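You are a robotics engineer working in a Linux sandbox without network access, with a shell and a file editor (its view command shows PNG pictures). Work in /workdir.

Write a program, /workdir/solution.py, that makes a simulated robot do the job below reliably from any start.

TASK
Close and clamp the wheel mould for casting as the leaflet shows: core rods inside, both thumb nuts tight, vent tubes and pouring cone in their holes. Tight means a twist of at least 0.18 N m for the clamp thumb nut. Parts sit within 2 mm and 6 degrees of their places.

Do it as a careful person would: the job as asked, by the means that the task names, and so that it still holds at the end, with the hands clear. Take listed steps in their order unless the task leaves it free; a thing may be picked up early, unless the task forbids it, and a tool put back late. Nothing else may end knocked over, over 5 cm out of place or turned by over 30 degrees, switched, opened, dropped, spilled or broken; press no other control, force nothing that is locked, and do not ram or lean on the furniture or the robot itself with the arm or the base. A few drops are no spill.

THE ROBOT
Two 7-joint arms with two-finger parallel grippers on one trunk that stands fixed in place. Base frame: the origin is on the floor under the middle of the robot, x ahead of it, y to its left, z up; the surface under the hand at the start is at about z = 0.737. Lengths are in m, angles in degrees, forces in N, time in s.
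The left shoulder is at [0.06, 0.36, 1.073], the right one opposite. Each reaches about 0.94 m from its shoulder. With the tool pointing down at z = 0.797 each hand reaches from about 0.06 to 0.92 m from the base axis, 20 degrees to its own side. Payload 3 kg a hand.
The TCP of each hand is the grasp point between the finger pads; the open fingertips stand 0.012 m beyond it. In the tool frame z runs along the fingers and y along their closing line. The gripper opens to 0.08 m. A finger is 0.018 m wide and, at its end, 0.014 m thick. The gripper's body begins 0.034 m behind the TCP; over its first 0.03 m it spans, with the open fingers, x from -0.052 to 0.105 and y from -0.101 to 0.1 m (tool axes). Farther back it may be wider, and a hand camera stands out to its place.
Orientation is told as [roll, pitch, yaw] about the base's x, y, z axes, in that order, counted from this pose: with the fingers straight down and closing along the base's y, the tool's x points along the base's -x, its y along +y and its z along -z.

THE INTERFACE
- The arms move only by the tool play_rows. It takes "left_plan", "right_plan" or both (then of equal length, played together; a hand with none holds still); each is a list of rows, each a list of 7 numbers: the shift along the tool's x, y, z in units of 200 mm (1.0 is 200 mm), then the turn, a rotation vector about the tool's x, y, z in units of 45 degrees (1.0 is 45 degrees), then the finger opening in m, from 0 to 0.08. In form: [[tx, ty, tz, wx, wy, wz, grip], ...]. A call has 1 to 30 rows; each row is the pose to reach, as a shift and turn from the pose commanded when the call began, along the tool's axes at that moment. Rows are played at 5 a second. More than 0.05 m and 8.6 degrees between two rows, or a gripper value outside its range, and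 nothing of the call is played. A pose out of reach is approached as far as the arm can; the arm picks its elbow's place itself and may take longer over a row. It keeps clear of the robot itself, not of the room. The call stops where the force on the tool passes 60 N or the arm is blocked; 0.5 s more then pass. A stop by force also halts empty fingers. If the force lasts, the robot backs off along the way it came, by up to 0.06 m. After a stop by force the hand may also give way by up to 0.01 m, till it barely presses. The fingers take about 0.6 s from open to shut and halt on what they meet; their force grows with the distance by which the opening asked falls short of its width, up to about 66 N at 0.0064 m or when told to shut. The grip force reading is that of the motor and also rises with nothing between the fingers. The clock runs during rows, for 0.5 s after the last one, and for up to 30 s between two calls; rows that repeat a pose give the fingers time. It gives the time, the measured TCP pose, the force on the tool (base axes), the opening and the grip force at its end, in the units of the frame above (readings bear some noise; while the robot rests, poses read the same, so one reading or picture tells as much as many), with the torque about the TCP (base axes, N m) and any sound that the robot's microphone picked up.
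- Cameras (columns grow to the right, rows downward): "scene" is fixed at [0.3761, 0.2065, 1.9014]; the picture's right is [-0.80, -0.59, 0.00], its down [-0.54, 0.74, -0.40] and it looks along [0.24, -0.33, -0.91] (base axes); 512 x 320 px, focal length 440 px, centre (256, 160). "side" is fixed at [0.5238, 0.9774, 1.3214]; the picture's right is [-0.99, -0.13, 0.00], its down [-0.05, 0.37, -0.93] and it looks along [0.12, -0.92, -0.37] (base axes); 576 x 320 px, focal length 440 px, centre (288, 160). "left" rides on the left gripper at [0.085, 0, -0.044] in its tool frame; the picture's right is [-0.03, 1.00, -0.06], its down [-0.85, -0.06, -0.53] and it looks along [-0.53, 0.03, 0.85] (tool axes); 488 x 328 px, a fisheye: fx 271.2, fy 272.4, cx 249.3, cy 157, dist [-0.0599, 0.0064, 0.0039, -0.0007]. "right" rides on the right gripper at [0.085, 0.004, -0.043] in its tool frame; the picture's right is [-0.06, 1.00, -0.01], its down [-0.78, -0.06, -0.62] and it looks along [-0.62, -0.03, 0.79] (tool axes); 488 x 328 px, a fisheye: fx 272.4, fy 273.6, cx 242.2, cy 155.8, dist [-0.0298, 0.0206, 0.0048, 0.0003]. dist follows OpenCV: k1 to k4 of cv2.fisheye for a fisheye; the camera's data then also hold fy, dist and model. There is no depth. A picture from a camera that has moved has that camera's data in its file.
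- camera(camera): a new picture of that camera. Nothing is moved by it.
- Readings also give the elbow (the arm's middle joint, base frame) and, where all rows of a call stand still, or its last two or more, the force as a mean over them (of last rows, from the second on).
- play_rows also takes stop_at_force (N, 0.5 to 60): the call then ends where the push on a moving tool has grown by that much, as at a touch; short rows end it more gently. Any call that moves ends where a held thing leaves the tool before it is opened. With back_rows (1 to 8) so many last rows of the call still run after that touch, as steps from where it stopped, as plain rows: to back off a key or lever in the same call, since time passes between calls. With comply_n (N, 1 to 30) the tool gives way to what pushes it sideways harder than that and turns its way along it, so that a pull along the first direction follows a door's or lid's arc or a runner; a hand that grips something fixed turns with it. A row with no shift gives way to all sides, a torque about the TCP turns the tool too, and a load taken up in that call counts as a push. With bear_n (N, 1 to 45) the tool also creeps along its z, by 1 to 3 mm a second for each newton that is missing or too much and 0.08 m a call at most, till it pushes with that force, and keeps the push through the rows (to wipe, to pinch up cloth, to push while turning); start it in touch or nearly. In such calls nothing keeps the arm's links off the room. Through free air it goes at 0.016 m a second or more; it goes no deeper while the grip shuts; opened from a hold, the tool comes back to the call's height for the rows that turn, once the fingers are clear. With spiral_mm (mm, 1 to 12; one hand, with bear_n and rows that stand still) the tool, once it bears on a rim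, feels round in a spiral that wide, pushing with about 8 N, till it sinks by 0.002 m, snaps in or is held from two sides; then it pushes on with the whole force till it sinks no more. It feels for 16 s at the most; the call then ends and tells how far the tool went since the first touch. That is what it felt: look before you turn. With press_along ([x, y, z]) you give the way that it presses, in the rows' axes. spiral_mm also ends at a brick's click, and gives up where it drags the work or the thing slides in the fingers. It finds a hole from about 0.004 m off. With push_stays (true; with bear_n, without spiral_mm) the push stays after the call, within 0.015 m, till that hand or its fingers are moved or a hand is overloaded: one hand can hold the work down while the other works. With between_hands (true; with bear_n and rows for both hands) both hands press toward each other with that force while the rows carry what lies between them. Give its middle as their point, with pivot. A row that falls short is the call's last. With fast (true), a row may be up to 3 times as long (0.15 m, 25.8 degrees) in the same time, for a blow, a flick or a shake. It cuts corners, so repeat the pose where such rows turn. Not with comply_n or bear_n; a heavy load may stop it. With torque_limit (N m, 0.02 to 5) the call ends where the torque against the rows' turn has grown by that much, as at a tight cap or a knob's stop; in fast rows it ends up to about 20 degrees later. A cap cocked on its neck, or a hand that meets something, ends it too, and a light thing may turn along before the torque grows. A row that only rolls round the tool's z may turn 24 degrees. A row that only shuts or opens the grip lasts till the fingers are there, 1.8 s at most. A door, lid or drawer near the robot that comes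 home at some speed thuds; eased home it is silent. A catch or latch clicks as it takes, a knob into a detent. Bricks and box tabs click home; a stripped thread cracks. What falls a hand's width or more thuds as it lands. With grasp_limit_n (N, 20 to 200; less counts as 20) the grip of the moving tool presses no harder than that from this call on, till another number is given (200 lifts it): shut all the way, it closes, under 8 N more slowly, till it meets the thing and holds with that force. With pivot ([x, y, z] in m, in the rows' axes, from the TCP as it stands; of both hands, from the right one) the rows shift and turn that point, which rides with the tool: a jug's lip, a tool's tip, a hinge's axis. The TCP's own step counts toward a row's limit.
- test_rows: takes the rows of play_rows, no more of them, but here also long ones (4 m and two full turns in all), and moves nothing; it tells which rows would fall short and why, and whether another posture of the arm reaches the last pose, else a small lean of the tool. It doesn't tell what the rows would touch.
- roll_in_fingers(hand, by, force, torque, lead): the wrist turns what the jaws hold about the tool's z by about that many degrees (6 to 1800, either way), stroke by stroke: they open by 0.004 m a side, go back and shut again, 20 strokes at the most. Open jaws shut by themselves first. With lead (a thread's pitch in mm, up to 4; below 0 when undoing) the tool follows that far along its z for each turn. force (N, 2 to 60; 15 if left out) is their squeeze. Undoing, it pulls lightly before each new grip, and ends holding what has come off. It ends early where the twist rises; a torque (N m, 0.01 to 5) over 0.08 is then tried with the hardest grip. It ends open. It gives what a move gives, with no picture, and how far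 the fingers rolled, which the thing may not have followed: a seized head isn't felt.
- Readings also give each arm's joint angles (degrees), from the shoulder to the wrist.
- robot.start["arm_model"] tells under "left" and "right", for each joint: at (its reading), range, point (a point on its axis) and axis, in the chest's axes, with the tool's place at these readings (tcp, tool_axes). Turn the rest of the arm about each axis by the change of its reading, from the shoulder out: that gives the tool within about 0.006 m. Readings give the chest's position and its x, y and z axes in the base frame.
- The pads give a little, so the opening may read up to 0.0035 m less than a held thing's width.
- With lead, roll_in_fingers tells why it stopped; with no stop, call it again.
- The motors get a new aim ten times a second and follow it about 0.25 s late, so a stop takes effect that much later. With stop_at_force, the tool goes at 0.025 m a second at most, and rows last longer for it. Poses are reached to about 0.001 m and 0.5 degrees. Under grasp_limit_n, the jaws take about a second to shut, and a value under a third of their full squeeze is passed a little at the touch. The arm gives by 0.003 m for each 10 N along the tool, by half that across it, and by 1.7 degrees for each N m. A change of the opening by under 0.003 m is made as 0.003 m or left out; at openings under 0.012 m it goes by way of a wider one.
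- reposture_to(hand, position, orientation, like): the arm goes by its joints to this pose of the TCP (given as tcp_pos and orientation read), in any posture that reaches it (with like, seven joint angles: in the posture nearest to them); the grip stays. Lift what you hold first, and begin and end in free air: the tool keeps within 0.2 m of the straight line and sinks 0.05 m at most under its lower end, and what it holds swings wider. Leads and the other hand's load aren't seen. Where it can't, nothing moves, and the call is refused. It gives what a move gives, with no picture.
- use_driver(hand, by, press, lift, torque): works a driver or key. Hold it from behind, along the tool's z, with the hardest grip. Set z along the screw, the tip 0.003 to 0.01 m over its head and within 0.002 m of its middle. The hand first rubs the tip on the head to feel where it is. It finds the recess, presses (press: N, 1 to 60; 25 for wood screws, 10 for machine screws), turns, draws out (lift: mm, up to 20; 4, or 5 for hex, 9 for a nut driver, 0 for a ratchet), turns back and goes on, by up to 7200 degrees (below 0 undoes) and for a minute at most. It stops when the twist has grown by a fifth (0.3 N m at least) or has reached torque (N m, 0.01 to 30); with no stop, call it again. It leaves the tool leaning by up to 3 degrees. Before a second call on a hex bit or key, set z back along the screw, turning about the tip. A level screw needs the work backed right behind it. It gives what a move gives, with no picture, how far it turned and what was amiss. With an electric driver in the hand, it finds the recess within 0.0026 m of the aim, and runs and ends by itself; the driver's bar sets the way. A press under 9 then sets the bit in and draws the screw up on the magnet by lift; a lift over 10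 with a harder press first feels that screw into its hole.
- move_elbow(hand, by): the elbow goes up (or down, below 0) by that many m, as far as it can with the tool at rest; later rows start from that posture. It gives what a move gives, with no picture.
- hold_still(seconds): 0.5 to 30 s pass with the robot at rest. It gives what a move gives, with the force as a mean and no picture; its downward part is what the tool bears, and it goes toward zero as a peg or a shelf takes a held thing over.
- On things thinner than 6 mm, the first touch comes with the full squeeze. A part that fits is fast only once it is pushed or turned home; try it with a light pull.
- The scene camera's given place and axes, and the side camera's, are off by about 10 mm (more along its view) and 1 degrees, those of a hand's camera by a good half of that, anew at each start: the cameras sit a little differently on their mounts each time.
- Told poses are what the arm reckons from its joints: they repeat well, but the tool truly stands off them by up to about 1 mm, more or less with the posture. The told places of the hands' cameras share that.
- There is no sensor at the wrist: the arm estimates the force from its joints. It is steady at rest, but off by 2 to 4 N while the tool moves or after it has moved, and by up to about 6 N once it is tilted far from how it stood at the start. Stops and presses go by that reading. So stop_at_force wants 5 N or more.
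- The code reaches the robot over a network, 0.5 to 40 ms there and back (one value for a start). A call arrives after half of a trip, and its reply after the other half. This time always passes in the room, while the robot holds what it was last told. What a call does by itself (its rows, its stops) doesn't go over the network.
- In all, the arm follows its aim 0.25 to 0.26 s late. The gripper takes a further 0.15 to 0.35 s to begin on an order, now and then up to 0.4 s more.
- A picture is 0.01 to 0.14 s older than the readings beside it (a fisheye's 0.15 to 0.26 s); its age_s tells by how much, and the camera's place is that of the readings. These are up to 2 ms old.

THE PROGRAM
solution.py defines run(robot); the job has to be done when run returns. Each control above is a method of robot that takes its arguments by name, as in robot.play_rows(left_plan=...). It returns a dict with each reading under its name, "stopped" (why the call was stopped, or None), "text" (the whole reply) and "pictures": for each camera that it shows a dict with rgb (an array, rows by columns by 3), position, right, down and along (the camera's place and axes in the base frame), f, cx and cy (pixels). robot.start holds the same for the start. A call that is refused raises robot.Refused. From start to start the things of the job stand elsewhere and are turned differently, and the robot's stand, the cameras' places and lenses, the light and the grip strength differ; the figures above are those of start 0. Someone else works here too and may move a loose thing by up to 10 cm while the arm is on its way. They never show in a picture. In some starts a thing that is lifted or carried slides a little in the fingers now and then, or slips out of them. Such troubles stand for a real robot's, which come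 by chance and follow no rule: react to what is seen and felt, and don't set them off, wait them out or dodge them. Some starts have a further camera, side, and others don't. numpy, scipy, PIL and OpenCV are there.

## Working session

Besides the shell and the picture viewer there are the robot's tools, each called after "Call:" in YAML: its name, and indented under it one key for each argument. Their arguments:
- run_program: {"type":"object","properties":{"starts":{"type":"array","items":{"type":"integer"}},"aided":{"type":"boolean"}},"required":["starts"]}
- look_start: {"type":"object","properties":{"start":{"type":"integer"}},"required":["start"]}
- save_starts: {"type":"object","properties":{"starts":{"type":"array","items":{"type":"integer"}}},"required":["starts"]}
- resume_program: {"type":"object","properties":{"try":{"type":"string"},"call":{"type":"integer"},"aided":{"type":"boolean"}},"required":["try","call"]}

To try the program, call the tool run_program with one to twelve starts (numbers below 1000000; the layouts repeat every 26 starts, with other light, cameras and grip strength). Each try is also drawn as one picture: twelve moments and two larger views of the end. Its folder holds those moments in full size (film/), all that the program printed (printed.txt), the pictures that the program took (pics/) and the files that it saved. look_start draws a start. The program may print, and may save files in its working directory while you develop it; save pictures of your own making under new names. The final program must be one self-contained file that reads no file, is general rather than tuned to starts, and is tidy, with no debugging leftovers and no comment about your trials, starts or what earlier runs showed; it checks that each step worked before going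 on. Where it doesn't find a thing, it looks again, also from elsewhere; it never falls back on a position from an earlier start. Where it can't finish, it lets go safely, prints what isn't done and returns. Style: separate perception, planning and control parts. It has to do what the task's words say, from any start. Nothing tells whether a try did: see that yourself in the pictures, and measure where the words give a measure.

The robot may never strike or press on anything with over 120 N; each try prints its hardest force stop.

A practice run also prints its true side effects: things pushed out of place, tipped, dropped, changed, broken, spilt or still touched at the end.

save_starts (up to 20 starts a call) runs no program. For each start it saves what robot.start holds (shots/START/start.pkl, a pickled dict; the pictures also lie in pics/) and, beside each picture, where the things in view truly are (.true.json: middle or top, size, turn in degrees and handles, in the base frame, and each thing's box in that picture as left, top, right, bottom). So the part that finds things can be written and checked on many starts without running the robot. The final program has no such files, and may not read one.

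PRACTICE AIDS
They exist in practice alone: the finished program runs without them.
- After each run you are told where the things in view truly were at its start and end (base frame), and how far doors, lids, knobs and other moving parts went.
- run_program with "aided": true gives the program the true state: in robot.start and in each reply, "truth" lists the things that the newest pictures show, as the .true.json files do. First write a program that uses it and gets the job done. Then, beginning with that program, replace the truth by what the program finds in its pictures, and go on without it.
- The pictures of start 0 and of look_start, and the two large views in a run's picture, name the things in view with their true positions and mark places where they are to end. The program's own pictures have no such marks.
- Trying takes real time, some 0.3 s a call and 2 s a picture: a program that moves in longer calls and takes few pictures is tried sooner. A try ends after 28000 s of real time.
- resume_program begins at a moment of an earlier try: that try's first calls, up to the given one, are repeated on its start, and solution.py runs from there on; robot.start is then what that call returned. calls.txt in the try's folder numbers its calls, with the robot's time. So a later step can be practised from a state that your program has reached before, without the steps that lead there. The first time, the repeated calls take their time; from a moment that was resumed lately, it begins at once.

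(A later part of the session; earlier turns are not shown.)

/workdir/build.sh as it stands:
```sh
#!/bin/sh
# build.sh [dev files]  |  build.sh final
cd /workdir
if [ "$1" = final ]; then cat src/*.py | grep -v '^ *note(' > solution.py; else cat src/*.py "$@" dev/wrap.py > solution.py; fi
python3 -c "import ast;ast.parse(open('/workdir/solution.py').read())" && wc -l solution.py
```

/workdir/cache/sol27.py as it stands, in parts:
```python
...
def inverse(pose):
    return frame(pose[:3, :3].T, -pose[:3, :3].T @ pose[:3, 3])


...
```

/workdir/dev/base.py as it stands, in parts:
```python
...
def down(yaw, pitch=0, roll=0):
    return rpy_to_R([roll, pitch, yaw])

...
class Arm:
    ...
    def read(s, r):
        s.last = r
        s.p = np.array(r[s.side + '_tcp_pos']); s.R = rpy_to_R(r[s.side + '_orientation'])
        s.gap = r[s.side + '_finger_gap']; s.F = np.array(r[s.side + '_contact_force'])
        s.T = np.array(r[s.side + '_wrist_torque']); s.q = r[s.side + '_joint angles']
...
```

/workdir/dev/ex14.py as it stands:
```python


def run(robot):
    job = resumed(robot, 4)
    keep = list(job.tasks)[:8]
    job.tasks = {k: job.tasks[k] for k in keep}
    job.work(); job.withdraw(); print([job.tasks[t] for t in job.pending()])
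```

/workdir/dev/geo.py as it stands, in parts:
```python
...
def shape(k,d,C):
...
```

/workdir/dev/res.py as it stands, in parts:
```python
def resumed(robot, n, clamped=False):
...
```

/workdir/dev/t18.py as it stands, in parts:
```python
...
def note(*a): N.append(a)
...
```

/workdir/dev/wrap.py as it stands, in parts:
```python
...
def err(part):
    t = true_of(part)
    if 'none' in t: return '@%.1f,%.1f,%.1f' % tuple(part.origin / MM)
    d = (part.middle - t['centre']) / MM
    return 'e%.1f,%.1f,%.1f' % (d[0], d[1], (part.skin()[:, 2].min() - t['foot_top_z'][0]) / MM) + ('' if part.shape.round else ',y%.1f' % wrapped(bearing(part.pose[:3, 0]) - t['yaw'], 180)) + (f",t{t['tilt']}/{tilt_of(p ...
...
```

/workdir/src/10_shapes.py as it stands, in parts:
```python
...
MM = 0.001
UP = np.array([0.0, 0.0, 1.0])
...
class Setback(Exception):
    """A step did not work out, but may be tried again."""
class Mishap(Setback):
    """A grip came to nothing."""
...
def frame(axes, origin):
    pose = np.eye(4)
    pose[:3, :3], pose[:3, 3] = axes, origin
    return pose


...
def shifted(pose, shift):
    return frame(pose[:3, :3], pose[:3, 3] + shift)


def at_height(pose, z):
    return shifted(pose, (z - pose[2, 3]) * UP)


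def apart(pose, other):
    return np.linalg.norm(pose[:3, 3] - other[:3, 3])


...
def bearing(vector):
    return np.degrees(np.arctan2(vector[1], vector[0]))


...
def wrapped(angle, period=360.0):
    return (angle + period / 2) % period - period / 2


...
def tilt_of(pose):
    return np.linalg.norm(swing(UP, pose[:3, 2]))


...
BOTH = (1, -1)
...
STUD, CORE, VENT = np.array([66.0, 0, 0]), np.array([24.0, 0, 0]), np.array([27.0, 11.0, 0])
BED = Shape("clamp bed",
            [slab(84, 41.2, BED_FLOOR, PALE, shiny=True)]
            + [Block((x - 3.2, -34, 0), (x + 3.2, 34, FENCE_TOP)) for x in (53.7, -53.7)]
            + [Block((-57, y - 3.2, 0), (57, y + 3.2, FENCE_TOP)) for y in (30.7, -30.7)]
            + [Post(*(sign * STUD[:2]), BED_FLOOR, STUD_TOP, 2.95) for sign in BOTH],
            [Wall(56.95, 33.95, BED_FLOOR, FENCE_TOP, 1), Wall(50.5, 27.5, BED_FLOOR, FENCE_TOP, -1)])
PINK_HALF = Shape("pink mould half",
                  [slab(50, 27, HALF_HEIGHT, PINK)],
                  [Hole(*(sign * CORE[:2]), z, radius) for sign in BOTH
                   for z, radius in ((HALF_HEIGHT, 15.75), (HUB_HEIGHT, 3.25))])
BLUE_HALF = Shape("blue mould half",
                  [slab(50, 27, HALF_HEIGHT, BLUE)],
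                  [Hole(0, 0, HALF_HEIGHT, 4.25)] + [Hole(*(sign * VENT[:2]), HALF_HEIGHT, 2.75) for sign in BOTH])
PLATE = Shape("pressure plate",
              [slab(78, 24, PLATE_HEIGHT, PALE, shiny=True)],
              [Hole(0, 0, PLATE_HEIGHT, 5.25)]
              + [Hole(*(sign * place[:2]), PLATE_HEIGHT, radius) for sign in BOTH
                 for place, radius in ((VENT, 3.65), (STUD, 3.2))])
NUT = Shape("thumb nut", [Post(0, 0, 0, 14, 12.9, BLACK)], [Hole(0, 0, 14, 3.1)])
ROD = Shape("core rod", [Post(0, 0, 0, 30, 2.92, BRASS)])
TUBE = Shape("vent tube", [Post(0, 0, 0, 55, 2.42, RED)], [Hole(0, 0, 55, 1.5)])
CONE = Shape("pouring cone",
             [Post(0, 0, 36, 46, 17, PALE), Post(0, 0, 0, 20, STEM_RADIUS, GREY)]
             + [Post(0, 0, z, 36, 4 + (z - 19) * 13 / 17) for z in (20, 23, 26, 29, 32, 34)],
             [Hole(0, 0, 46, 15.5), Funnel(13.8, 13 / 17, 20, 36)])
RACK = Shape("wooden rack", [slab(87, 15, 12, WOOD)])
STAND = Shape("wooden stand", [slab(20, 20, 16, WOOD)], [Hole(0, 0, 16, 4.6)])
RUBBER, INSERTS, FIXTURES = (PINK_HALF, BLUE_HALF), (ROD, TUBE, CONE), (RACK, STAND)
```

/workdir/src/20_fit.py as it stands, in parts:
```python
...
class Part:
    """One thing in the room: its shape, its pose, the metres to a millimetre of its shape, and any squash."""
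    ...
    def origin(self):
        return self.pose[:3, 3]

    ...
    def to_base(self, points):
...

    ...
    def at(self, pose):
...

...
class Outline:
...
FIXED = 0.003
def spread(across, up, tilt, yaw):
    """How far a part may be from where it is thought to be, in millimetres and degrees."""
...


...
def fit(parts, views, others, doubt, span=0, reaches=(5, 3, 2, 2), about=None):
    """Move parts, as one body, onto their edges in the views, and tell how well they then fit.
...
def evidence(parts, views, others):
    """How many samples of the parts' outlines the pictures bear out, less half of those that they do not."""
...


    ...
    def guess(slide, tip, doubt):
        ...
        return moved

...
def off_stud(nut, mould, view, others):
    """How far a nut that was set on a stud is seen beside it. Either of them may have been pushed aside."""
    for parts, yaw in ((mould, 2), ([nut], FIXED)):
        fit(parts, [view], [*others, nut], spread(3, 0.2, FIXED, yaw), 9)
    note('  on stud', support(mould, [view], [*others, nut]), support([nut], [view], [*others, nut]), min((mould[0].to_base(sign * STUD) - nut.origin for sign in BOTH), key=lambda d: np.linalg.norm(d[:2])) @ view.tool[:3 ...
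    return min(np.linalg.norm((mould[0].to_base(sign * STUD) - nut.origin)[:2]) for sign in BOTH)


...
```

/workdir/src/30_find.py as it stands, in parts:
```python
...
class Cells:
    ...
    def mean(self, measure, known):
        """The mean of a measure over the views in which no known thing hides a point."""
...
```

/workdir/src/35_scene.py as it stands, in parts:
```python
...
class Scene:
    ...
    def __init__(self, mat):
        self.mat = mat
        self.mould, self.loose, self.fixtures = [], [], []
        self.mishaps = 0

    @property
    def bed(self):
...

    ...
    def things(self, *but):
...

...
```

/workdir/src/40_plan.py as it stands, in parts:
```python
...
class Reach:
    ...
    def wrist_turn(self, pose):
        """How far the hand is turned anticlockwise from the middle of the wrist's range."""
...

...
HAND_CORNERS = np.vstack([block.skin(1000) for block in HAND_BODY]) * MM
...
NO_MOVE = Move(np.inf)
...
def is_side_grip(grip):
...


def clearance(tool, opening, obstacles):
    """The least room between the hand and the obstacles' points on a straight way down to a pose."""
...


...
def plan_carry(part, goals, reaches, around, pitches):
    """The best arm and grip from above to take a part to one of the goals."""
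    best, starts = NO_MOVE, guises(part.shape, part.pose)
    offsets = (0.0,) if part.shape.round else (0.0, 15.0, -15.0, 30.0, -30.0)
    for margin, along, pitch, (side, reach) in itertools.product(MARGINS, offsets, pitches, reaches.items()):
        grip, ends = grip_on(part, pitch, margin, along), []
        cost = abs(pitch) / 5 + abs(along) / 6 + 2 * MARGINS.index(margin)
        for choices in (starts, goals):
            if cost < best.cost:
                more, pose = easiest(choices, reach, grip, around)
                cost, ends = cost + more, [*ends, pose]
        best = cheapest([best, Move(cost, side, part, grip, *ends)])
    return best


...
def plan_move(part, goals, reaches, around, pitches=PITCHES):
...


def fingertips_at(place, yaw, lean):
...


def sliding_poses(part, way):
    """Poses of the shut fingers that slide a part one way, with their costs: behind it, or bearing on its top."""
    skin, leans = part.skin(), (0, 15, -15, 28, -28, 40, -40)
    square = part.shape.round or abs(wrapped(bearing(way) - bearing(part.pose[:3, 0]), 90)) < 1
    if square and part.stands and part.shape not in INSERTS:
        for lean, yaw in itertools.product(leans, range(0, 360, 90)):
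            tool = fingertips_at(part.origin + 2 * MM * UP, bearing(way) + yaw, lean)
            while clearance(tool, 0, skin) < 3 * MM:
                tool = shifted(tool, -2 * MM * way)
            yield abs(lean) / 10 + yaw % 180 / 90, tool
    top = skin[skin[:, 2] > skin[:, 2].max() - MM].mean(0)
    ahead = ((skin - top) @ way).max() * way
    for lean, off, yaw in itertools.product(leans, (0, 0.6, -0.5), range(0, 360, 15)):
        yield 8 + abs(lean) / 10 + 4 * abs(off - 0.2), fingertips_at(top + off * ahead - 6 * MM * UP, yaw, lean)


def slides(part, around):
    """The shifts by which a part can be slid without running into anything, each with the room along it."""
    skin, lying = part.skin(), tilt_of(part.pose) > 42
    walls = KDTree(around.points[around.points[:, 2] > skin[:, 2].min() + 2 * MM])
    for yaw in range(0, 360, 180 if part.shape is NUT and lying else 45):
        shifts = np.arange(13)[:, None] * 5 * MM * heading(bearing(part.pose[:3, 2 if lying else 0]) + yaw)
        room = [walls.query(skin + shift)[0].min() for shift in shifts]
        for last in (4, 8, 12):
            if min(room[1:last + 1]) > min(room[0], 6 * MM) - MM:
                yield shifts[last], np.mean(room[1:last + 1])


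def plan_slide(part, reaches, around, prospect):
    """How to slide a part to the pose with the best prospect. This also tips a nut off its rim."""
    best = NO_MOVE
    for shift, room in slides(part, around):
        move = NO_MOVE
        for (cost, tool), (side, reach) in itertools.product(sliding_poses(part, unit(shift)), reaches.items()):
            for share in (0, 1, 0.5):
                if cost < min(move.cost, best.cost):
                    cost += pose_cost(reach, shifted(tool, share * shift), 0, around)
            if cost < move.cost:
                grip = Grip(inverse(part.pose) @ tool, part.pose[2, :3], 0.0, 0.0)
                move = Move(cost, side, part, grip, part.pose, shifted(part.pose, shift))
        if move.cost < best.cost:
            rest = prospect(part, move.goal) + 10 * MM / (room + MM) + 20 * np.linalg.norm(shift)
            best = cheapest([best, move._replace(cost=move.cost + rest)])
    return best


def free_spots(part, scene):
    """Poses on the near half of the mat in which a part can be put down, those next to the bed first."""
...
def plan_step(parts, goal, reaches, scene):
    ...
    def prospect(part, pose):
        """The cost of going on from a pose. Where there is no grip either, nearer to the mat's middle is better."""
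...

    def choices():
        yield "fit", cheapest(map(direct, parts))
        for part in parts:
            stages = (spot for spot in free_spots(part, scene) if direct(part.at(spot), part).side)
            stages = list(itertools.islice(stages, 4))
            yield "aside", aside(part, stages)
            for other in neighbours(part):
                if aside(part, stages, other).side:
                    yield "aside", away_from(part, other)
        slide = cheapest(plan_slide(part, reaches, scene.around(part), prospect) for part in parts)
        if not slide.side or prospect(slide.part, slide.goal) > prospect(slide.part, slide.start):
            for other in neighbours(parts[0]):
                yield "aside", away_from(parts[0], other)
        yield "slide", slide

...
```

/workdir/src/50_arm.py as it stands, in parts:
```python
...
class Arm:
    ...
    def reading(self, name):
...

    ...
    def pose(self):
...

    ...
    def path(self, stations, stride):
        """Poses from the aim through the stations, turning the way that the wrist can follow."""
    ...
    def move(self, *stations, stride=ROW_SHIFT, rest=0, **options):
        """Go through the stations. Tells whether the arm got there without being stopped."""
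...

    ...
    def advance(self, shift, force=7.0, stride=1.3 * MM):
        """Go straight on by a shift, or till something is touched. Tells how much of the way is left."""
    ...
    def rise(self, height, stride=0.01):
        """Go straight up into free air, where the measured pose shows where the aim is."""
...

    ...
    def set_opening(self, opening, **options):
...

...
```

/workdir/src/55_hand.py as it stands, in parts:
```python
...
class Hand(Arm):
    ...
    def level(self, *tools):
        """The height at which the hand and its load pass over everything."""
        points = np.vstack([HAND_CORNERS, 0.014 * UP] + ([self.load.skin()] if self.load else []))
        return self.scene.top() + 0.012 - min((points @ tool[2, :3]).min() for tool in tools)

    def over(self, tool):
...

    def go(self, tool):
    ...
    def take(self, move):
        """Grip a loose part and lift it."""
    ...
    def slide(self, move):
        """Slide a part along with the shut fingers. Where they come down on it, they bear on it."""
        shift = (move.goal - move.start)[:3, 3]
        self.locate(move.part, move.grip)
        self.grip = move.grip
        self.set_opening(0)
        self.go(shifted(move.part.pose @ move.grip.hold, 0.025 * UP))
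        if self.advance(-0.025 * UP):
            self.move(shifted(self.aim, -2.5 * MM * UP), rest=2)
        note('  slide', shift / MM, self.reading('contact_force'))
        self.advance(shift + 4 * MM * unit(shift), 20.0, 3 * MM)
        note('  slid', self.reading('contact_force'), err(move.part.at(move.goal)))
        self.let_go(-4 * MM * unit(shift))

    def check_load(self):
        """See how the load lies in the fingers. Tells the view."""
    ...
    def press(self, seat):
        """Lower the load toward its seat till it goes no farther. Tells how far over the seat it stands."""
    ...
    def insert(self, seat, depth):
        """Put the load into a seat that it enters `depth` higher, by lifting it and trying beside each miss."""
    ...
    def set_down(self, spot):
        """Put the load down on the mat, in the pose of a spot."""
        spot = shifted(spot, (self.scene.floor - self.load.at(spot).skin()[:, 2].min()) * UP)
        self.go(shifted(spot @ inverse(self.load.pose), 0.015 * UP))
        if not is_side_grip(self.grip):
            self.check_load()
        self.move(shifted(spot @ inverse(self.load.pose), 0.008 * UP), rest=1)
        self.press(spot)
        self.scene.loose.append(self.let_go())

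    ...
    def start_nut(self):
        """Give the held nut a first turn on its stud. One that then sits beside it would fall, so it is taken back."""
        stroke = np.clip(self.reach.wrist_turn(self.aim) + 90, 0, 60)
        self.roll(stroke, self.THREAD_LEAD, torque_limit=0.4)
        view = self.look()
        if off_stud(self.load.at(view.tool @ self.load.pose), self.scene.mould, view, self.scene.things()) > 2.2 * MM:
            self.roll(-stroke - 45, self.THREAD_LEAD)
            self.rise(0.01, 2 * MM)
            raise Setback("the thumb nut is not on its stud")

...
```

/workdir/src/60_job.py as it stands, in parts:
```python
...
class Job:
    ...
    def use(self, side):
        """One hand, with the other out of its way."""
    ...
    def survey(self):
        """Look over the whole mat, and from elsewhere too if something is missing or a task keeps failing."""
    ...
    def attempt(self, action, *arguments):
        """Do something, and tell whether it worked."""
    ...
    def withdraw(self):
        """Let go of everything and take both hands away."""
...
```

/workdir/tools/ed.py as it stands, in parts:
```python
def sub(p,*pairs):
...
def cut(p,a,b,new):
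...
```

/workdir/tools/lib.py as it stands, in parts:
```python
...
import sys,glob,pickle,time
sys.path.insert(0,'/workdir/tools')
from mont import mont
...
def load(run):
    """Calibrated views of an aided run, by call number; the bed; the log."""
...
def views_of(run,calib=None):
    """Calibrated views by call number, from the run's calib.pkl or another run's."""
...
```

View /workdir/view/m.png

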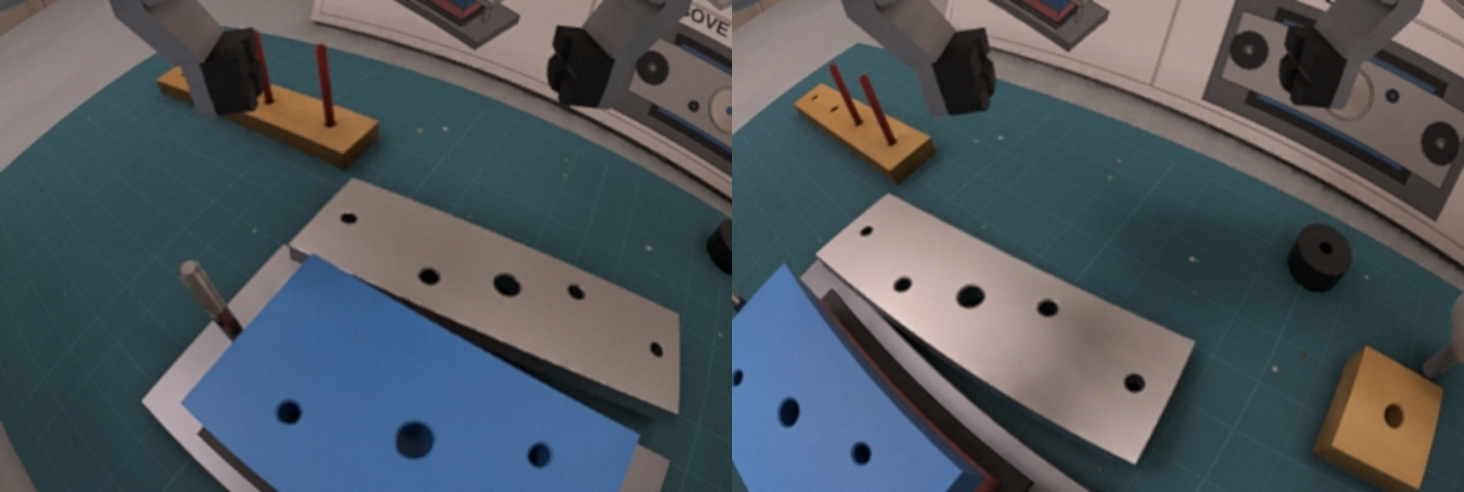

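```bash
cd /workdir && cp -r src cache/src_2200 && cat > /tmp/e.py <<'E'
import sys; sys.path.insert(0,'/workdir/tools')
from ed import *
cut('src/40_plan.py','def sliding_poses','def slides(','''def sliding_poses(part, way):
    """Poses of the shut fingers that slide a part one way, with their costs: behind it, or bearing on its top."""
    skin, leans = part.skin(), (0, 15, -15, 28, -28, 40, -40)
    square = part.shape.round or abs(wrapped(bearing(way) - bearing(part.pose[:3, 0]), 90)) < 1
    if square and tilt_of(part.pose) < 20 and part.shape not in INSERTS:
        for lean, yaw in itertools.product(leans, range(0, 360, 90)):
            tool = fingertips_at([*part.origin[:2], skin[:, 2].min() + 2 * MM], bearing(way) + yaw, lean)
            while clearance(tool, 0, skin) < 3 * MM:
                tool = shifted(tool, -2 * MM * way)
            yield abs(lean) / 10 + yaw % 180 / 90, tool
    front = skin[skin @ way > (skin @ way).max() - MM].mean(0)
    for share in (0, 0.6, -0.5):
        place = (part.middle + share * (front - part.middle))[:2]
        top = skin[(skin[:, 2] - 2 * np.linalg.norm(skin[:, :2] - place, axis=1)).argmax(), 2]
        for lean, yaw in itertools.product(leans, range(0, 360, 15)):
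            yield 8 + abs(lean) / 10 + 4 * abs(share - 0.2), fingertips_at([*place, top - 4.5 * MM], yaw, lean)


''')
sub('src/40_plan.py','''def plan_slide(part, reaches, around, prospect):
    """How to slide a part to the pose with the best prospect. This also tips a nut off its rim."""
    best = NO_MOVE
''','''def plan_slide(part, reaches, scene, prospect):
    """How to slide a part to the pose with the best prospect, from a fresh place. This also tips a nut off its rim."""
    best, around = NO_MOVE, scene.around(part)
''','''reaches.items()):
            for share in (0, 1, 0.5):''','''reaches.items()):
            cost += 20 * sum(apart(tool, earlier) < 8 * MM for earlier in scene.pushes)
            for share in (0, 1, 0.5):''',
'plan_slide(part, reaches, scene.around(part), prospect)','plan_slide(part, reaches, scene, prospect)')
sub('src/35_scene.py','        self.mishaps = 0\n','        self.mishaps, self.pushes = 0, []\n')
sub('src/55_hand.py','''        self.grip = move.grip
        self.set_opening(0)
''','''        self.scene.pushes.append(move.part.pose @ move.grip.hold)
        self.grip = move.grip
        self.set_opening(0)
''','''        """The height at which the hand and its load pass over everything."""
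        points = np.vstack([HAND_CORNERS, 0.014 * UP] + ([self.load.skin()] if self.load else []))
        return self.scene.top() + 0.012 - min((points @ tool[2, :3]).min() for tool in tools)
''','''        """The height at which the hand passes over everything, even with a load that has slid down."""
        points = np.vstack([HAND_CORNERS, 0.014 * UP] + ([self.load.skin() + 0.013 * UP] if self.load else []))
        return self.scene.top() + 0.012 - min((points @ tool[2, :3]).min() for tool in tools)
''','''        """Put the load down on the mat, in the pose of a spot."""''','''        """Put the load down on the mat, in the pose of a spot. A spot that turns out to be taken is marked."""''',
'''        self.go(shifted(spot @ inverse(self.load.pose), 0.015 * UP))
        if not is_side_grip(self.grip):
            self.check_load()
        self.move(shifted(spot @ inverse(self.load.pose), 0.008 * UP), rest=1)
        self.press(spot)
''','''        self.go(self.over(spot @ inverse(self.load.pose)))
        if not is_side_grip(self.grip):
            self.check_load()
        tool = spot @ inverse(self.load.pose)
        self.move(at_height(tool, self.aim[2, 3]), rest=2)
        if self.advance(((tool - self.aim)[2, 3] + 0.012) * UP, stride=4 * MM):
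            self.scene.fixtures.append(self.load.at(spot))
            self.rise(0.02)
            raise Setback(f"something lies where the {self.load.shape.name} was to be put down")
        self.press(spot)
''')
E
python3 /tmp/e.py && cat > /tmp/b.py <<'E'
exec(open('/workdir/tools/lib.py').read())
NAMES={s.name:s for s in (BED,PINK_HALF,BLUE_HALF,PLATE,NUT,ROD,TUBE,CONE,RACK,STAND)}
def P(t): return Part(NAMES[t[0]],t[1].copy(),t[2])
def one(st):
    D=pickle.load(open(f'/workdir/cache/stud_{st}.pkl','rb')); V,bed,L=views_of(f'46_{st}'); out=[]
    for _,call,nut,mould,others in D:
        v=V[call]; res=[]
        key=lambda t:(t[0],tuple(t[1][:3,3].round(6)))
        mk={key(t) for t in mould}
        for span in (9,0):
            m=[P(t) for t in mould]; n=P(nut); o=m+[P(t) for t in others if key(t) not in mk]+[n]
            m0=m[0].origin.copy()
            s1=fit(m,[v],o,spread(3,0.2,FIXED,2),span); s2=fit([n],[v],o,spread(3,0.2,FIXED,FIXED),span)
            d=min((m[0].to_base(sign*STUD)-n.origin for sign in BOTH),key=lambda d:np.linalg.norm(d[:2]))@v.tool[:3,:2]/MM
            res.append(f'{s1:.2f} {s2:.2f} ev {evidence([n],[v],o):5.1f} d {d} nutmove {(n.origin-nut[1][:3,3])@v.tool[:3,:3]/MM}')
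        out.append(f'{st} {call} '+' | '.join(res))
    return out
from multiprocessing import Pool
with Pool(4) as p:
    for o in p.map(one,range(8013,8024)): print('\n'.join(o))
E
python3 /tmp/b.py; nproc
```

```text
8013 215 0.77 0.91 ev 107.5 d [0.57 0.38] nutmove [-0.07  0.13  0.21] | 0.78 0.91 ev 107.5 d [0.49 0.32] nutmove [-0.07  0.13  0.21]
8013 311 0.87 0.89 ev 104.0 d [ 0.11 -0.47] nutmove [-0.53  0.21  0.12] | 0.86 0.89 ev 104.0 d [ 0.14 -0.52] nutmove [-0.53  0.21  0.12]
8014 263 0.78 0.97 ev 136.0 d [ 0.1  -0.05] nutmove [ 0.26  0.02 -0.17] | 0.78 0.97 ev 136.0 d [ 0.02 -0.08] nutmove [ 0.26  0.02 -0.17]
8014 358 0.83 0.97 ev 141.0 d [ 0.46 -0.23] nutmove [ 0.37 -0.03 -0.21] | 0.83 0.97 ev 141.0 d [ 0.51 -0.23] nutmove [ 0.37 -0.03 -0.21]
8015 283 0.80 0.38 ev   8.5 d [-5.56  0.3 ] nutmove [ 6.01 -0.17  0.06] | 0.79 0.64 ev  25.0 d [0.49 0.1 ] nutmove [-0.04  0.03  0.04]
8015 337 0.68 0.94 ev 121.0 d [ 2.28 -0.34] nutmove [-0.11 -0.03  0.17] | 0.62 0.94 ev 121.0 d [1.37 0.24] nutmove [-0.11 -0.03  0.17]
8015 418 0.77 0.95 ev 124.0 d [ 1.76 -0.16] nutmove [-0.27 -0.06  0.14] | 0.71 0.95 ev 124.0 d [1.29 0.11] nutmove [-0.27 -0.06  0.14]
8015 504 0.83 0.83 ev  56.0 d [ 0.92 -0.5 ] nutmove [-0.56  0.02 -0.01] | 0.88 0.83 ev  56.0 d [ 0.97 -0.53] nutmove [-0.56  0.02 -0.01]
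8016 247 0.89 0.93 ev 139.0 d [ 1.15 -0.39] nutmove [-0.13 -0.04 -0.  ] | 0.82 0.93 ev 139.0 d [ 0.91 -0.36] nutmove [-0.13 -0.04 -0.  ]
8016 344 0.90 0.97 ev 138.0 d [ 0.03 -0.62] nutmove [-0.07  0.03 -0.12] | 0.91 0.97 ev 138.0 d [ 0.05 -0.58] nutmove [-0.07  0.03 -0.12]
8017 258 0.86 0.97 ev 123.0 d [-0.24 -0.09] nutmove [ 0.16 -0.04 -0.09] | 0.86 0.97 ev 123.0 d [-0.24 -0.09] nutmove [ 0.16 -0.04 -0.09]
8017 340 0.85 0.96 ev 120.5 d [ 0.03 -0.5 ] nutmove [-0.21  0.03 -0.03] | 0.89 0.96 ev 120.5 d [ 0.1 -0.5] nutmove [-0.21  0.03 -0.03]
8018 224 0.81 0.92 ev  45.0 d [-0.26 -0.06] nutmove [-0.29 -0.02  0.29] | 0.81 0.92 ev  45.0 d [-0.34 -0.08] nutmove [-0.29 -0.02  0.29]
8018 319 0.81 0.91 ev  60.0 d [0.31 0.06] nutmove [-0.27  0.06 -0.  ] | 0.83 0.91 ev  60.0 d [0.32 0.06] nutmove [-0.27  0.06 -0.  ]
8019 236 0.80 0.94 ev 127.5 d [ 0.38 -0.27] nutmove [ 0.01  0.11 -0.01] | 0.79 0.94 ev 127.5 d [ 0.32 -0.29] nutmove [ 0.01  0.11 -0.01]
8019 343 0.85 0.91 ev 122.5 d [2.57 0.81] nutmove [-1.75  0.1   0.4 ] | 0.81 0.91 ev 122.5 d [2.51 0.64] nutmove [-1.75  0.1   0.4 ]
8019 394 0.88 0.97 ev 134.0 d [ 1.07 -0.34] nutmove [-0.65  0.09 -0.06] | 0.89 0.97 ev 134.0 d [ 1.08 -0.36] nutmove [-0.65  0.09 -0.06]
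8020 294 0.82 0.95 ev  71.0 d [-0.35 -0.44] nutmove [0.22 0.11 0.11] | 0.82 0.95 ev  71.0 d [-0.37 -0.45] nutmove [0.22 0.11 0.11]
8020 399 0.97 0.96 ev 126.5 d [0.39 0.06] nutmove [ 0.17 -0.02 -0.05] | 0.97 0.96 ev 126.5 d [0.37 0.07] nutmove [ 0.17 -0.02 -0.05]
8021 232 0.84 0.97 ev 139.0 d [-0.01  0.79] nutmove [ 0.47  0.01 -0.24] | 0.81 0.97 ev 139.0 d [-0.16  0.66] nutmove [ 0.47  0.01 -0.24]
8021 324 0.88 0.97 ev 140.0 d [0.15 0.12] nutmove [-0.57 -0.04 -0.37] | 0.86 0.97 ev 140.0 d [0.19 0.15] nutmove [-0.57 -0.04 -0.37]
8022 235 0.80 0.93 ev  54.0 d [ 0.67 -0.01] nutmove [0.09 0.09 0.01] | 0.80 0.93 ev  54.0 d [ 0.62 -0.01] nutmove [0.09 0.09 0.01]
8022 325 0.82 0.91 ev  50.5 d [-0.31 -0.43] nutmove [0.01 0.05 0.05] | 0.85 0.91 ev  50.5 d [-0.34 -0.46] nutmove [0.01 0.05 0.05]
8023 221 0.86 0.95 ev 122.5 d [0.23 0.18] nutmove [ 0.07  0.   -0.03] | 0.37 0.95 ev 122.5 d [0.41 0.39] nutmove [ 0.07  0.   -0.03]
8023 302 0.86 0.89 ev 112.0 d [ 0.57 -0.51] nutmove [-0.33 -0.05 -0.09] | 0.21 0.89 ev 112.0 d [0.03 0.58] nutmove [-0.33 -0.05 -0.09]
2
```

```bash
cd /workdir && cat > /tmp/e.py <<'E'
import sys; sys.path.insert(0,'/workdir/tools')
from ed import *
sub('src/20_fit.py','''    for parts, yaw in ((mould, 2), ([nut], FIXED)):
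        fit(parts, [view], [*others, nut], spread(3, 0.2, FIXED, yaw), 9)
''','''    def guess(span):
        seen = nut.at(nut.pose)
        return fit([seen], [view], others, spread(3, 0.2, FIXED, FIXED), span), seen

    fit(mould, [view], [*others, nut], spread(3, 0.2, FIXED, 2), 9)
    nut.pose = max(map(guess, (0, 9)), key=lambda pair: pair[0])[1].pose
''')
sub('src/55_hand.py','''        """Give the held nut a first turn on its stud. One that then sits beside it would fall, so it is taken back."""
        stroke = np.clip(self.reach.wrist_turn(self.aim) + 90, 0, 60)
''','''        """Give the held nut a first turn on its stud. One that then sits beside it would fall, so it is taken back."""
        scene, stroke = self.scene, np.clip(self.reach.wrist_turn(self.aim) + 90, 0, 60)
''','''        if off_stud(self.load.at(view.tool @ self.load.pose), self.scene.mould, view, self.scene.things()) > 2.2 * MM:
''','''        off = off_stud(self.load.at(view.tool @ self.load.pose), scene.mould, view, scene.things())
        if off > (2.2 + 0.3 * scene.mishaps) * MM:
''','raise Setback("the thumb nut is not on its stud")','raise Mishap("the thumb nut is not on its stud")')
E
python3 /tmp/e.py && python3 tools/mkres.py 46_8024 && ./build.sh dev/res.py dev/ex14.py
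```

```text
2021 solution.py
```

Call:
resume_program:
  try: "046_start8024"
  call: 196
  aided: true

```text
start 8024: the program ran to its end; ended at 635 s after 118 calls; force stops 0; side effects: none; picture: runs/047_start8024/film.png
truly, at the start (base frame, m): pink mould half middle [0.57, -0.203, 0.75], turned 169.0 degrees; blue mould half middle [0.643, 0.152, 0.749], turned 115.0 degrees; pressure plate middle [0.725, -0.079, 0.744], turned 98.0 degrees; brass core rod middle [0.755, 0.145, 0.754], turned 15.0 degrees; vent tube middle [0.729, 0.07, 0.768], turned -5.0 degrees; brass core rod middle [0.748, 0.095, 0.754], turned 1.0 degrees; vent tube middle [0.725, 0.029, 0.768], turned 170.0 degrees; pouring cone middle [0.729, -0.238, 0.762], turned 153.0 degrees; clamp thumb nut middle [0.753, -0.176, 0.747], turned -16.0 degrees; clamp thumb nut middle [0.735, -0.325, 0.747], turned -71.0 degrees; clamp bed middle [0.612, -0.066, 0.768], turned -96.0 degrees; teal project board middle [0.654, -0.071, 0.744], turned -96.0 degrees; mould leaflet middle [0.924, -0.083, 0.865], turned -99.0 degrees
truly, at the end (base frame, m): pink mould half middle [0.613, -0.066, 0.76], turned -96.0 degrees; blue mould half middle [0.613, -0.065, 0.775], turned 84.0 degrees; pressure plate middle [0.613, -0.067, 0.787], turned 84.0 degrees; brass core rod middle [0.615, -0.043, 0.766], turned -5.0 degrees; vent tube middle [0.729, 0.07, 0.768], turned -5.0 degrees; vent tube middle [0.725, 0.029, 0.768], turned 170.0 degrees; pouring cone middle [0.729, -0.238, 0.762], turned 153.0 degrees; clamp thumb nut middle [0.753, -0.176, 0.747], turned -16.0 degrees; clamp thumb nut middle [0.735, -0.325, 0.747], turned -71.0 degrees
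[]
cpu 233
```

```bash
cd /workdir && cut -c1-260 runs/047_start8024/notes.txt | grep -v 'guess\|move_elbow'
```

```text
[17 t=387] survey 8 8 late e0.2,0.4,0.8,y0.4,t10/9  nut e0.8,-0.1,1.0  nut e1.3,-0.0,0.9 cone e1.0,0.4,0.9 tube e0.1,0.2,0.2 tube e0.5,0.6,0.2
[17 t=387] ===== pressure plate pressure plate slide right 14.2 [ 0. -0. 75.] [ 0. -0. 75.]
[21 t=424]   located 0.99 e0.0,0.3,0.5,y0.4,t10/9 [-0.23 -0.04 -0.01]
[25 t=434]   slide [ 28.46 -28.11   0.  ] [-1.3 -0.2  6.3]
[26 t=437]   slid [0.  1.2 1.3] e25.7,-26.7,0.8,y1.4
[51 t=484] survey 8 8 late e0.6,0.5,0.7,y-0.2  nut e0.8,-0.1,1.1  nut e1.2,0.0,0.9 cone e1.1,0.4,0.9 tube e0.1,0.0,0.2 tube e0.4,0.4,0.2
[51 t=484] ===== pressure plate pressure plate slide right 15.4 [-0.  0. 15.] [-0.  0. 15.]
[55 t=520]   located 0.99 e0.5,0.5,0.5,y-0.1 [-0.18  0.01 -0.13]
[59 t=530]   slide [20.   -0.41  0.  ] [0.  0.1 5. ]
[60 t=532]   slid [-2.8  0.5  6.9] e-3.4,0.1,0.7,y0.8
[83 t=577] survey 8 8 late e0.4,0.3,0.7,y0.1  nut e1.2,0.0,0.9  nut e0.8,-0.0,1.0 cone e1.1,0.4,0.9 tube e0.1,0.2,0.2 tube e0.3,0.6,0.2
[83 t=577] ===== pressure plate pressure plate fit right 2.2 [ 0. -0. 88.] [ 0. -0. 84.]
[87 t=592]   mould 0.82 clam e1.0,0.0,0.7,y-0.1 pink e0.1,0.3,0.7,y0.2 blue e0.6,-0.4,0.9,y-0.1
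[91 t=597]   located 0.99 e0.2,0.1,0.7,y0.1 [-0.13 -0.21  0.04]
[94 t=601]   hover 0.98 e0.2,0.2,0.5,y0.1
[96 t=604]   reached 0.0 [-0.1  0.2  0.3]
[99 t=606]   gripped e0.2,0.2,0.5,y0.0 44.1 44.5 40.8 [0.2 0.7 0.2]
[102 t=611]   in hand 0.9 [-0.01  0.09 -0.08] [-0.1   0.38 -0.15] e0.0,0.4,0.2,y-0.0 44.1 mould 0.82
[107 t=620]    peck 0 [0. 0.] [ 0.14 -0.26] depth 13.4
[108 t=623]     down [ 0.09 -0.51 -1.02] [0.9 1.9 0.7]
[112 t=629]   result 0.98 [ 0.17  0.15 -0.43] 0.3 e0.2,0.8,-0.3,y0.1
```

View /workdir/runs/047_start8024/film.png

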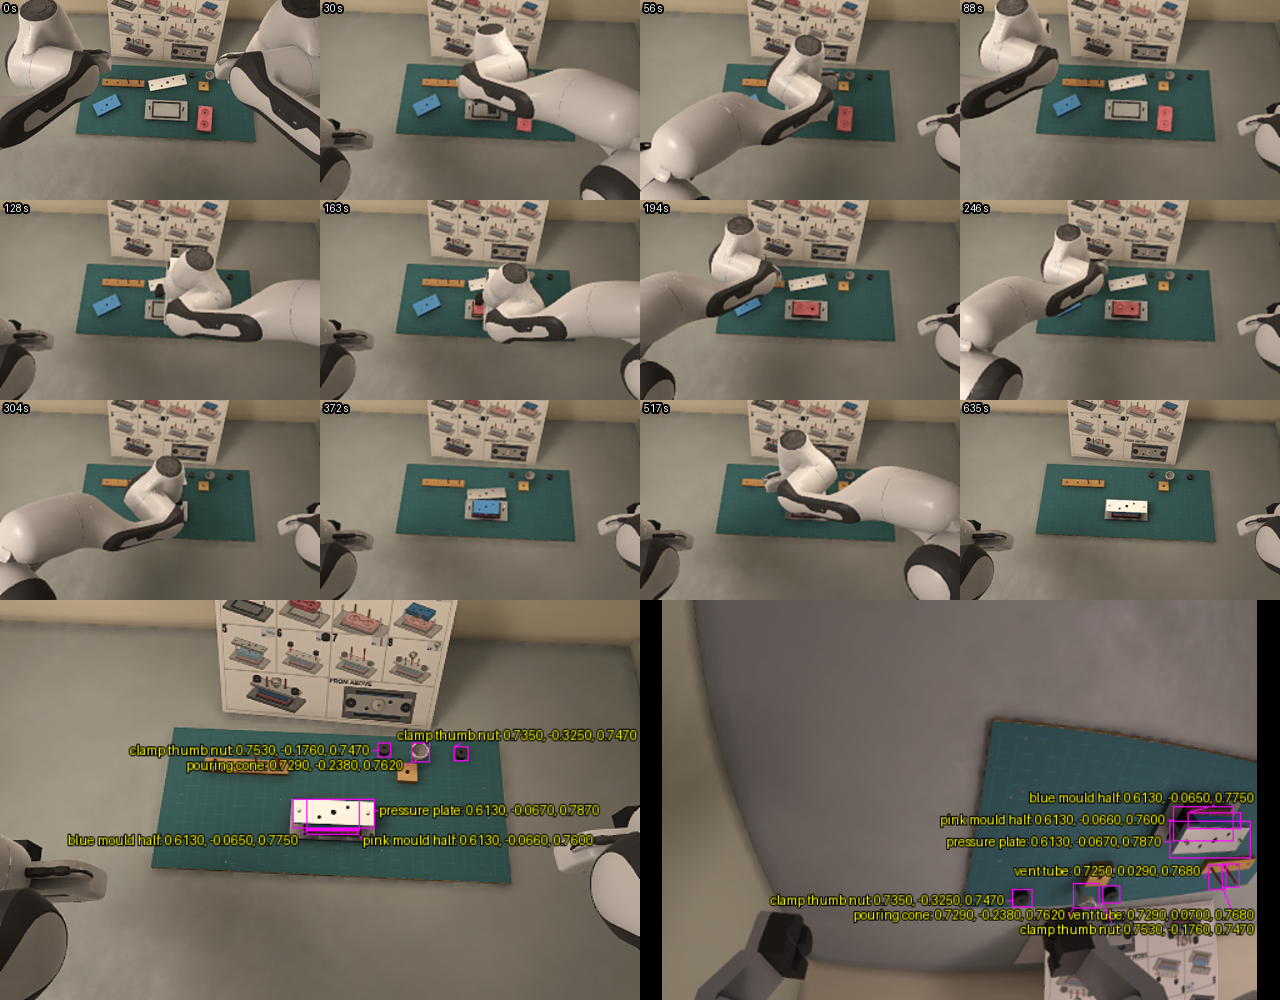

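```bash
cd /workdir && cat > dev/ex17.py <<'E'


def run(robot):
    job = resumed(robot, 4); sc = job.scene
    job.survey()
    for shape in (NUT, CONE):
        part = [p for p in sc.loose if p.shape is shape][0]
        move = plan_move(part, free_spots(part, sc)[:4], job.reaches, sc.around(part))
        hand = job.use(move.side); hand.take(move)
        if shape is NUT:
            job.attempt(hand.set_down, frame(move.goal[:3, :3], sc.bed.origin + [0, 0.015, 0]))
            note('after', hand.pose[:3, 3], hand.reading('contact_force'))
        job.attempt(job.free_hands)
        note('put', err(sc.loose[-1]))
    job.survey()
    job.withdraw()
E
./build.sh dev/res.py dev/ex17.py
```

```text
2030 solution.py
```

Call:
resume_program:
  try: "046_start8024"
  call: 196
  aided: true

```text
start 8024: the program ran to its end; ended at 535 s after 94 calls; force stops 0; side effects: none; picture: runs/048_start8024/film.png
truly, at the start (base frame, m): pink mould half middle [0.57, -0.203, 0.75], turned 169.0 degrees; blue mould half middle [0.643, 0.152, 0.749], turned 115.0 degrees; pressure plate middle [0.725, -0.079, 0.744], turned 98.0 degrees; brass core rod middle [0.755, 0.145, 0.754], turned 15.0 degrees; vent tube middle [0.729, 0.07, 0.768], turned -5.0 degrees; brass core rod middle [0.748, 0.095, 0.754], turned 1.0 degrees; vent tube middle [0.725, 0.029, 0.768], turned 170.0 degrees; pouring cone middle [0.729, -0.238, 0.762], turned 153.0 degrees; clamp thumb nut middle [0.753, -0.176, 0.747], turned -16.0 degrees; clamp thumb nut middle [0.735, -0.325, 0.747], turned -71.0 degrees; clamp bed middle [0.612, -0.066, 0.768], turned -96.0 degrees; teal project board middle [0.654, -0.071, 0.744], turned -96.0 degrees; mould leaflet middle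 [0.924, -0.083, 0.865], turned -99.0 degrees
truly, at the end (base frame, m): pink mould half middle [0.613, -0.066, 0.76], turned -96.0 degrees; blue mould half middle [0.613, -0.065, 0.775], turned 84.0 degrees; pressure plate middle [0.677, -0.071, 0.749], turned 90.0 degrees; vent tube middle [0.729, 0.07, 0.768], turned -5.0 degrees; vent tube middle [0.725, 0.029, 0.768], turned 170.0 degrees; pouring cone middle [0.59, -0.215, 0.762], turned 161.0 degrees; clamp thumb nut middle [0.62, 0.083, 0.747], turned 33.0 degrees; clamp thumb nut middle [0.735, -0.325, 0.747], turned -71.0 degrees
Setback: something lies where the thumb nut was to be put down.
cpu 24
```

```bash
cd /workdir && cut -c1-260 runs/048_start8024/notes.txt | grep -v 'guess\|move_elbow'
```

```text
[17 t=387] survey 8 8 late e0.2,0.4,0.7,y0.4,t10/9  nut e0.9,-0.1,0.8  nut e1.2,0.0,0.9 cone e1.0,0.4,0.9 tube e0.1,0.3,0.2 tube e0.5,0.6,0.2
[21 t=405]   located 0.99 e0.6,-0.2,0.8 [-0.24 -0.08 -0.01]
[24 t=409]   hover 0.89 e0.6,-0.2,0.9
[27 t=413]   reached 0.0 [0.8 0.6 1.1]
[30 t=416]   gripped e0.7,-0.2,0.8 23.0 23.9 40.9 [0.9 0.5 0.9]
[33 t=421]   in hand 0.96 [ 0.41 -0.01  0.  ] [-0. -0. -0.] e0.5,0.4,0.0 23.0 mould 0.73
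[36 t=427] SETBACK something lies where the thumb nut was to be put down
[36 t=427] after [ 0.61 -0.05  0.82] [-0.1  0.6 -0.6]
[38 t=430]   in hand 0.97 [ 0.23 -0.03  0.  ] [-0. -0. -0.] e1.2,0.8,0.2 23.0 mould 0.62
[41 t=439]     down [0.32 0.64 0.16] [0.9 1.2 1.5]
[43 t=442] put e1.5,1.7,0.4
[47 t=449]   located 0.91 e0.8,0.3,0.8 [-0.15 -0.04 -0.15]
[50 t=453]   hover 0.74 e0.8,0.3,0.8
[54 t=460]   reached 0.0 [-0.2  1.6  1.4]
[57 t=462]   gripped e0.8,0.3,0.9 30.4 31.3 40.2 [0.  1.5 1.6]
[60 t=467]   in hand 0.67 [ 0.25 -0.2  -0.  ] [ 0.04 -0.32  0.  ] e0.8,0.2,0.6 30.4 mould 0.8
[63 t=476]     down [1.51 0.   0.38] [0.2 0.5 1.4]
[65 t=479] put e1.2,0.7,0.7
[86 t=520] survey 8 8 late e0.3,0.5,0.7,y0.4,t10/9  nut e1.1,0.6,0.7  nut e1.2,-0.0,1.0 cone e0.5,0.5,0.6 tube e0.5,0.6,0.2 tube e0.1,0.2,0.2
```

```bash
cd /workdir && cat tools/mc.py | head -60; ./build.sh final && python3 tools/lint.py; awk 'length>120' solution.py | head
```

```text
"""Planning Monte Carlo: one part is moved by 4-10 cm. args: seed count [shape names]"""
exec(open('/workdir/tools/lib.py').read())
import json
def layout(n):
    T=[]
    for f in glob.glob(f'/workdir/shots/{n}/pics/*.true.json'):
        j=json.load(open(f)); j=j['things'] if isinstance(j,dict) else j
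        for t in j:
            if not any(o['name']==t['name'] and np.linalg.norm(np.subtract(o['centre'],t['centre']))<.004 for o in T): T.append(t)
    st=pickle.load(open(f'/workdir/shots/{n}/start.pkl','rb'))
    return T,{s:Reach(st,s) for s in('left','right')}
LAY={n:layout(n) for n in range(26)}
STEPS=CLOSING+VENTING
def case(seed,idx=(0,3,4,4,5,9,1,7)):
    rng=np.random.default_rng(seed); n=int(rng.integers(26)); T,reaches=LAY[n]; sc=true_scene(T); k=int(rng.choice(idx))
    for st in STEPS[:k]:
        c=[p for p in sc.loose if p.shape is st.shape]
        if c: sc.loose.remove(c[0])
        p=Part(st.shape,sc.seat(st),sc.bed.size); sc.mould.append(p)
        if st.shape is NUT: p.pose=shifted(p.pose,-.006*UP)
    st=STEPS[k]; c=[p for p in sc.loose if p.shape is st.shape]
    if not c: return case(seed+100000)
    p=c[rng.integers(len(c))]; tree=KDTree(np.vstack([t.skin() for t in sc.things(p)])[:,:2])
    for _ in range(300):
        q=p.at(shifted(turned(p.pose,rng.uniform(-20,20)*UP,p.origin),rng.uniform(.04,.1)*heading(rng.uniform(0,360))))
        loc=np.abs(transform(inverse(sc.mat.pose),q.skin()))
        if loc[:,0].max()<sc.mat.half_depth+.003 and loc[:,1].max()<sc.mat.half_length and tree.query(q.skin()[:,:2])[0].min()>.004: p.pose=q.pose; break
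    return n,sc,st,p,reaches
def solve(sc,st,p,reaches):
    kinds=[]
    for _ in range(8):
        try: kind,m=plan_step([p],sc.seat(st),reaches,sc)
        except Setback: return kinds+['STUCK']
        kinds.append(kind+('' if m.part is p else ':'+m.part.shape.name[-4:])+'%.0f'%m.cost+(f'({m.side[0]} {((m.goal-m.start)[:2,3]/MM).round()} {reaches[m.side].angles(m.start@m.grip.hold).round()} off{np.linalg.norm(m.grip.hold[:2,3])/MM:.0f})' if kind=='slide' else ''))
        if kind=='fit': return kinds
        m.part.pose=m.goal
    return kinds+['STUCK-LOOP']
if __name__=='__main__' and len(sys.argv)>2:
    for seed in (range(int(sys.argv[1]),int(sys.argv[2])) if sys.argv[1]!='only' else map(int,sys.argv[2:])):
        n,sc,st,p,reaches=case(seed); o=p.origin.copy(); t=time.process_time(); k=solve(sc,st,p,reaches)
        print(seed,n,st.shape.name.replace(' ','_'),(o[:2]/MM).round(),(transform(inverse(sc.mat.pose),o)[:2]/MM).round(),' '.join(k),'%.0fs'%(time.process_time()-t),flush=True)
1923 solution.py
unused __len__
['            print(f"Setback: {setback}.")', '    print(f"Not done: {\', \'.join(left)}." if left else "The mould is closed and clamped, with its tubes and cone in.")']
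```

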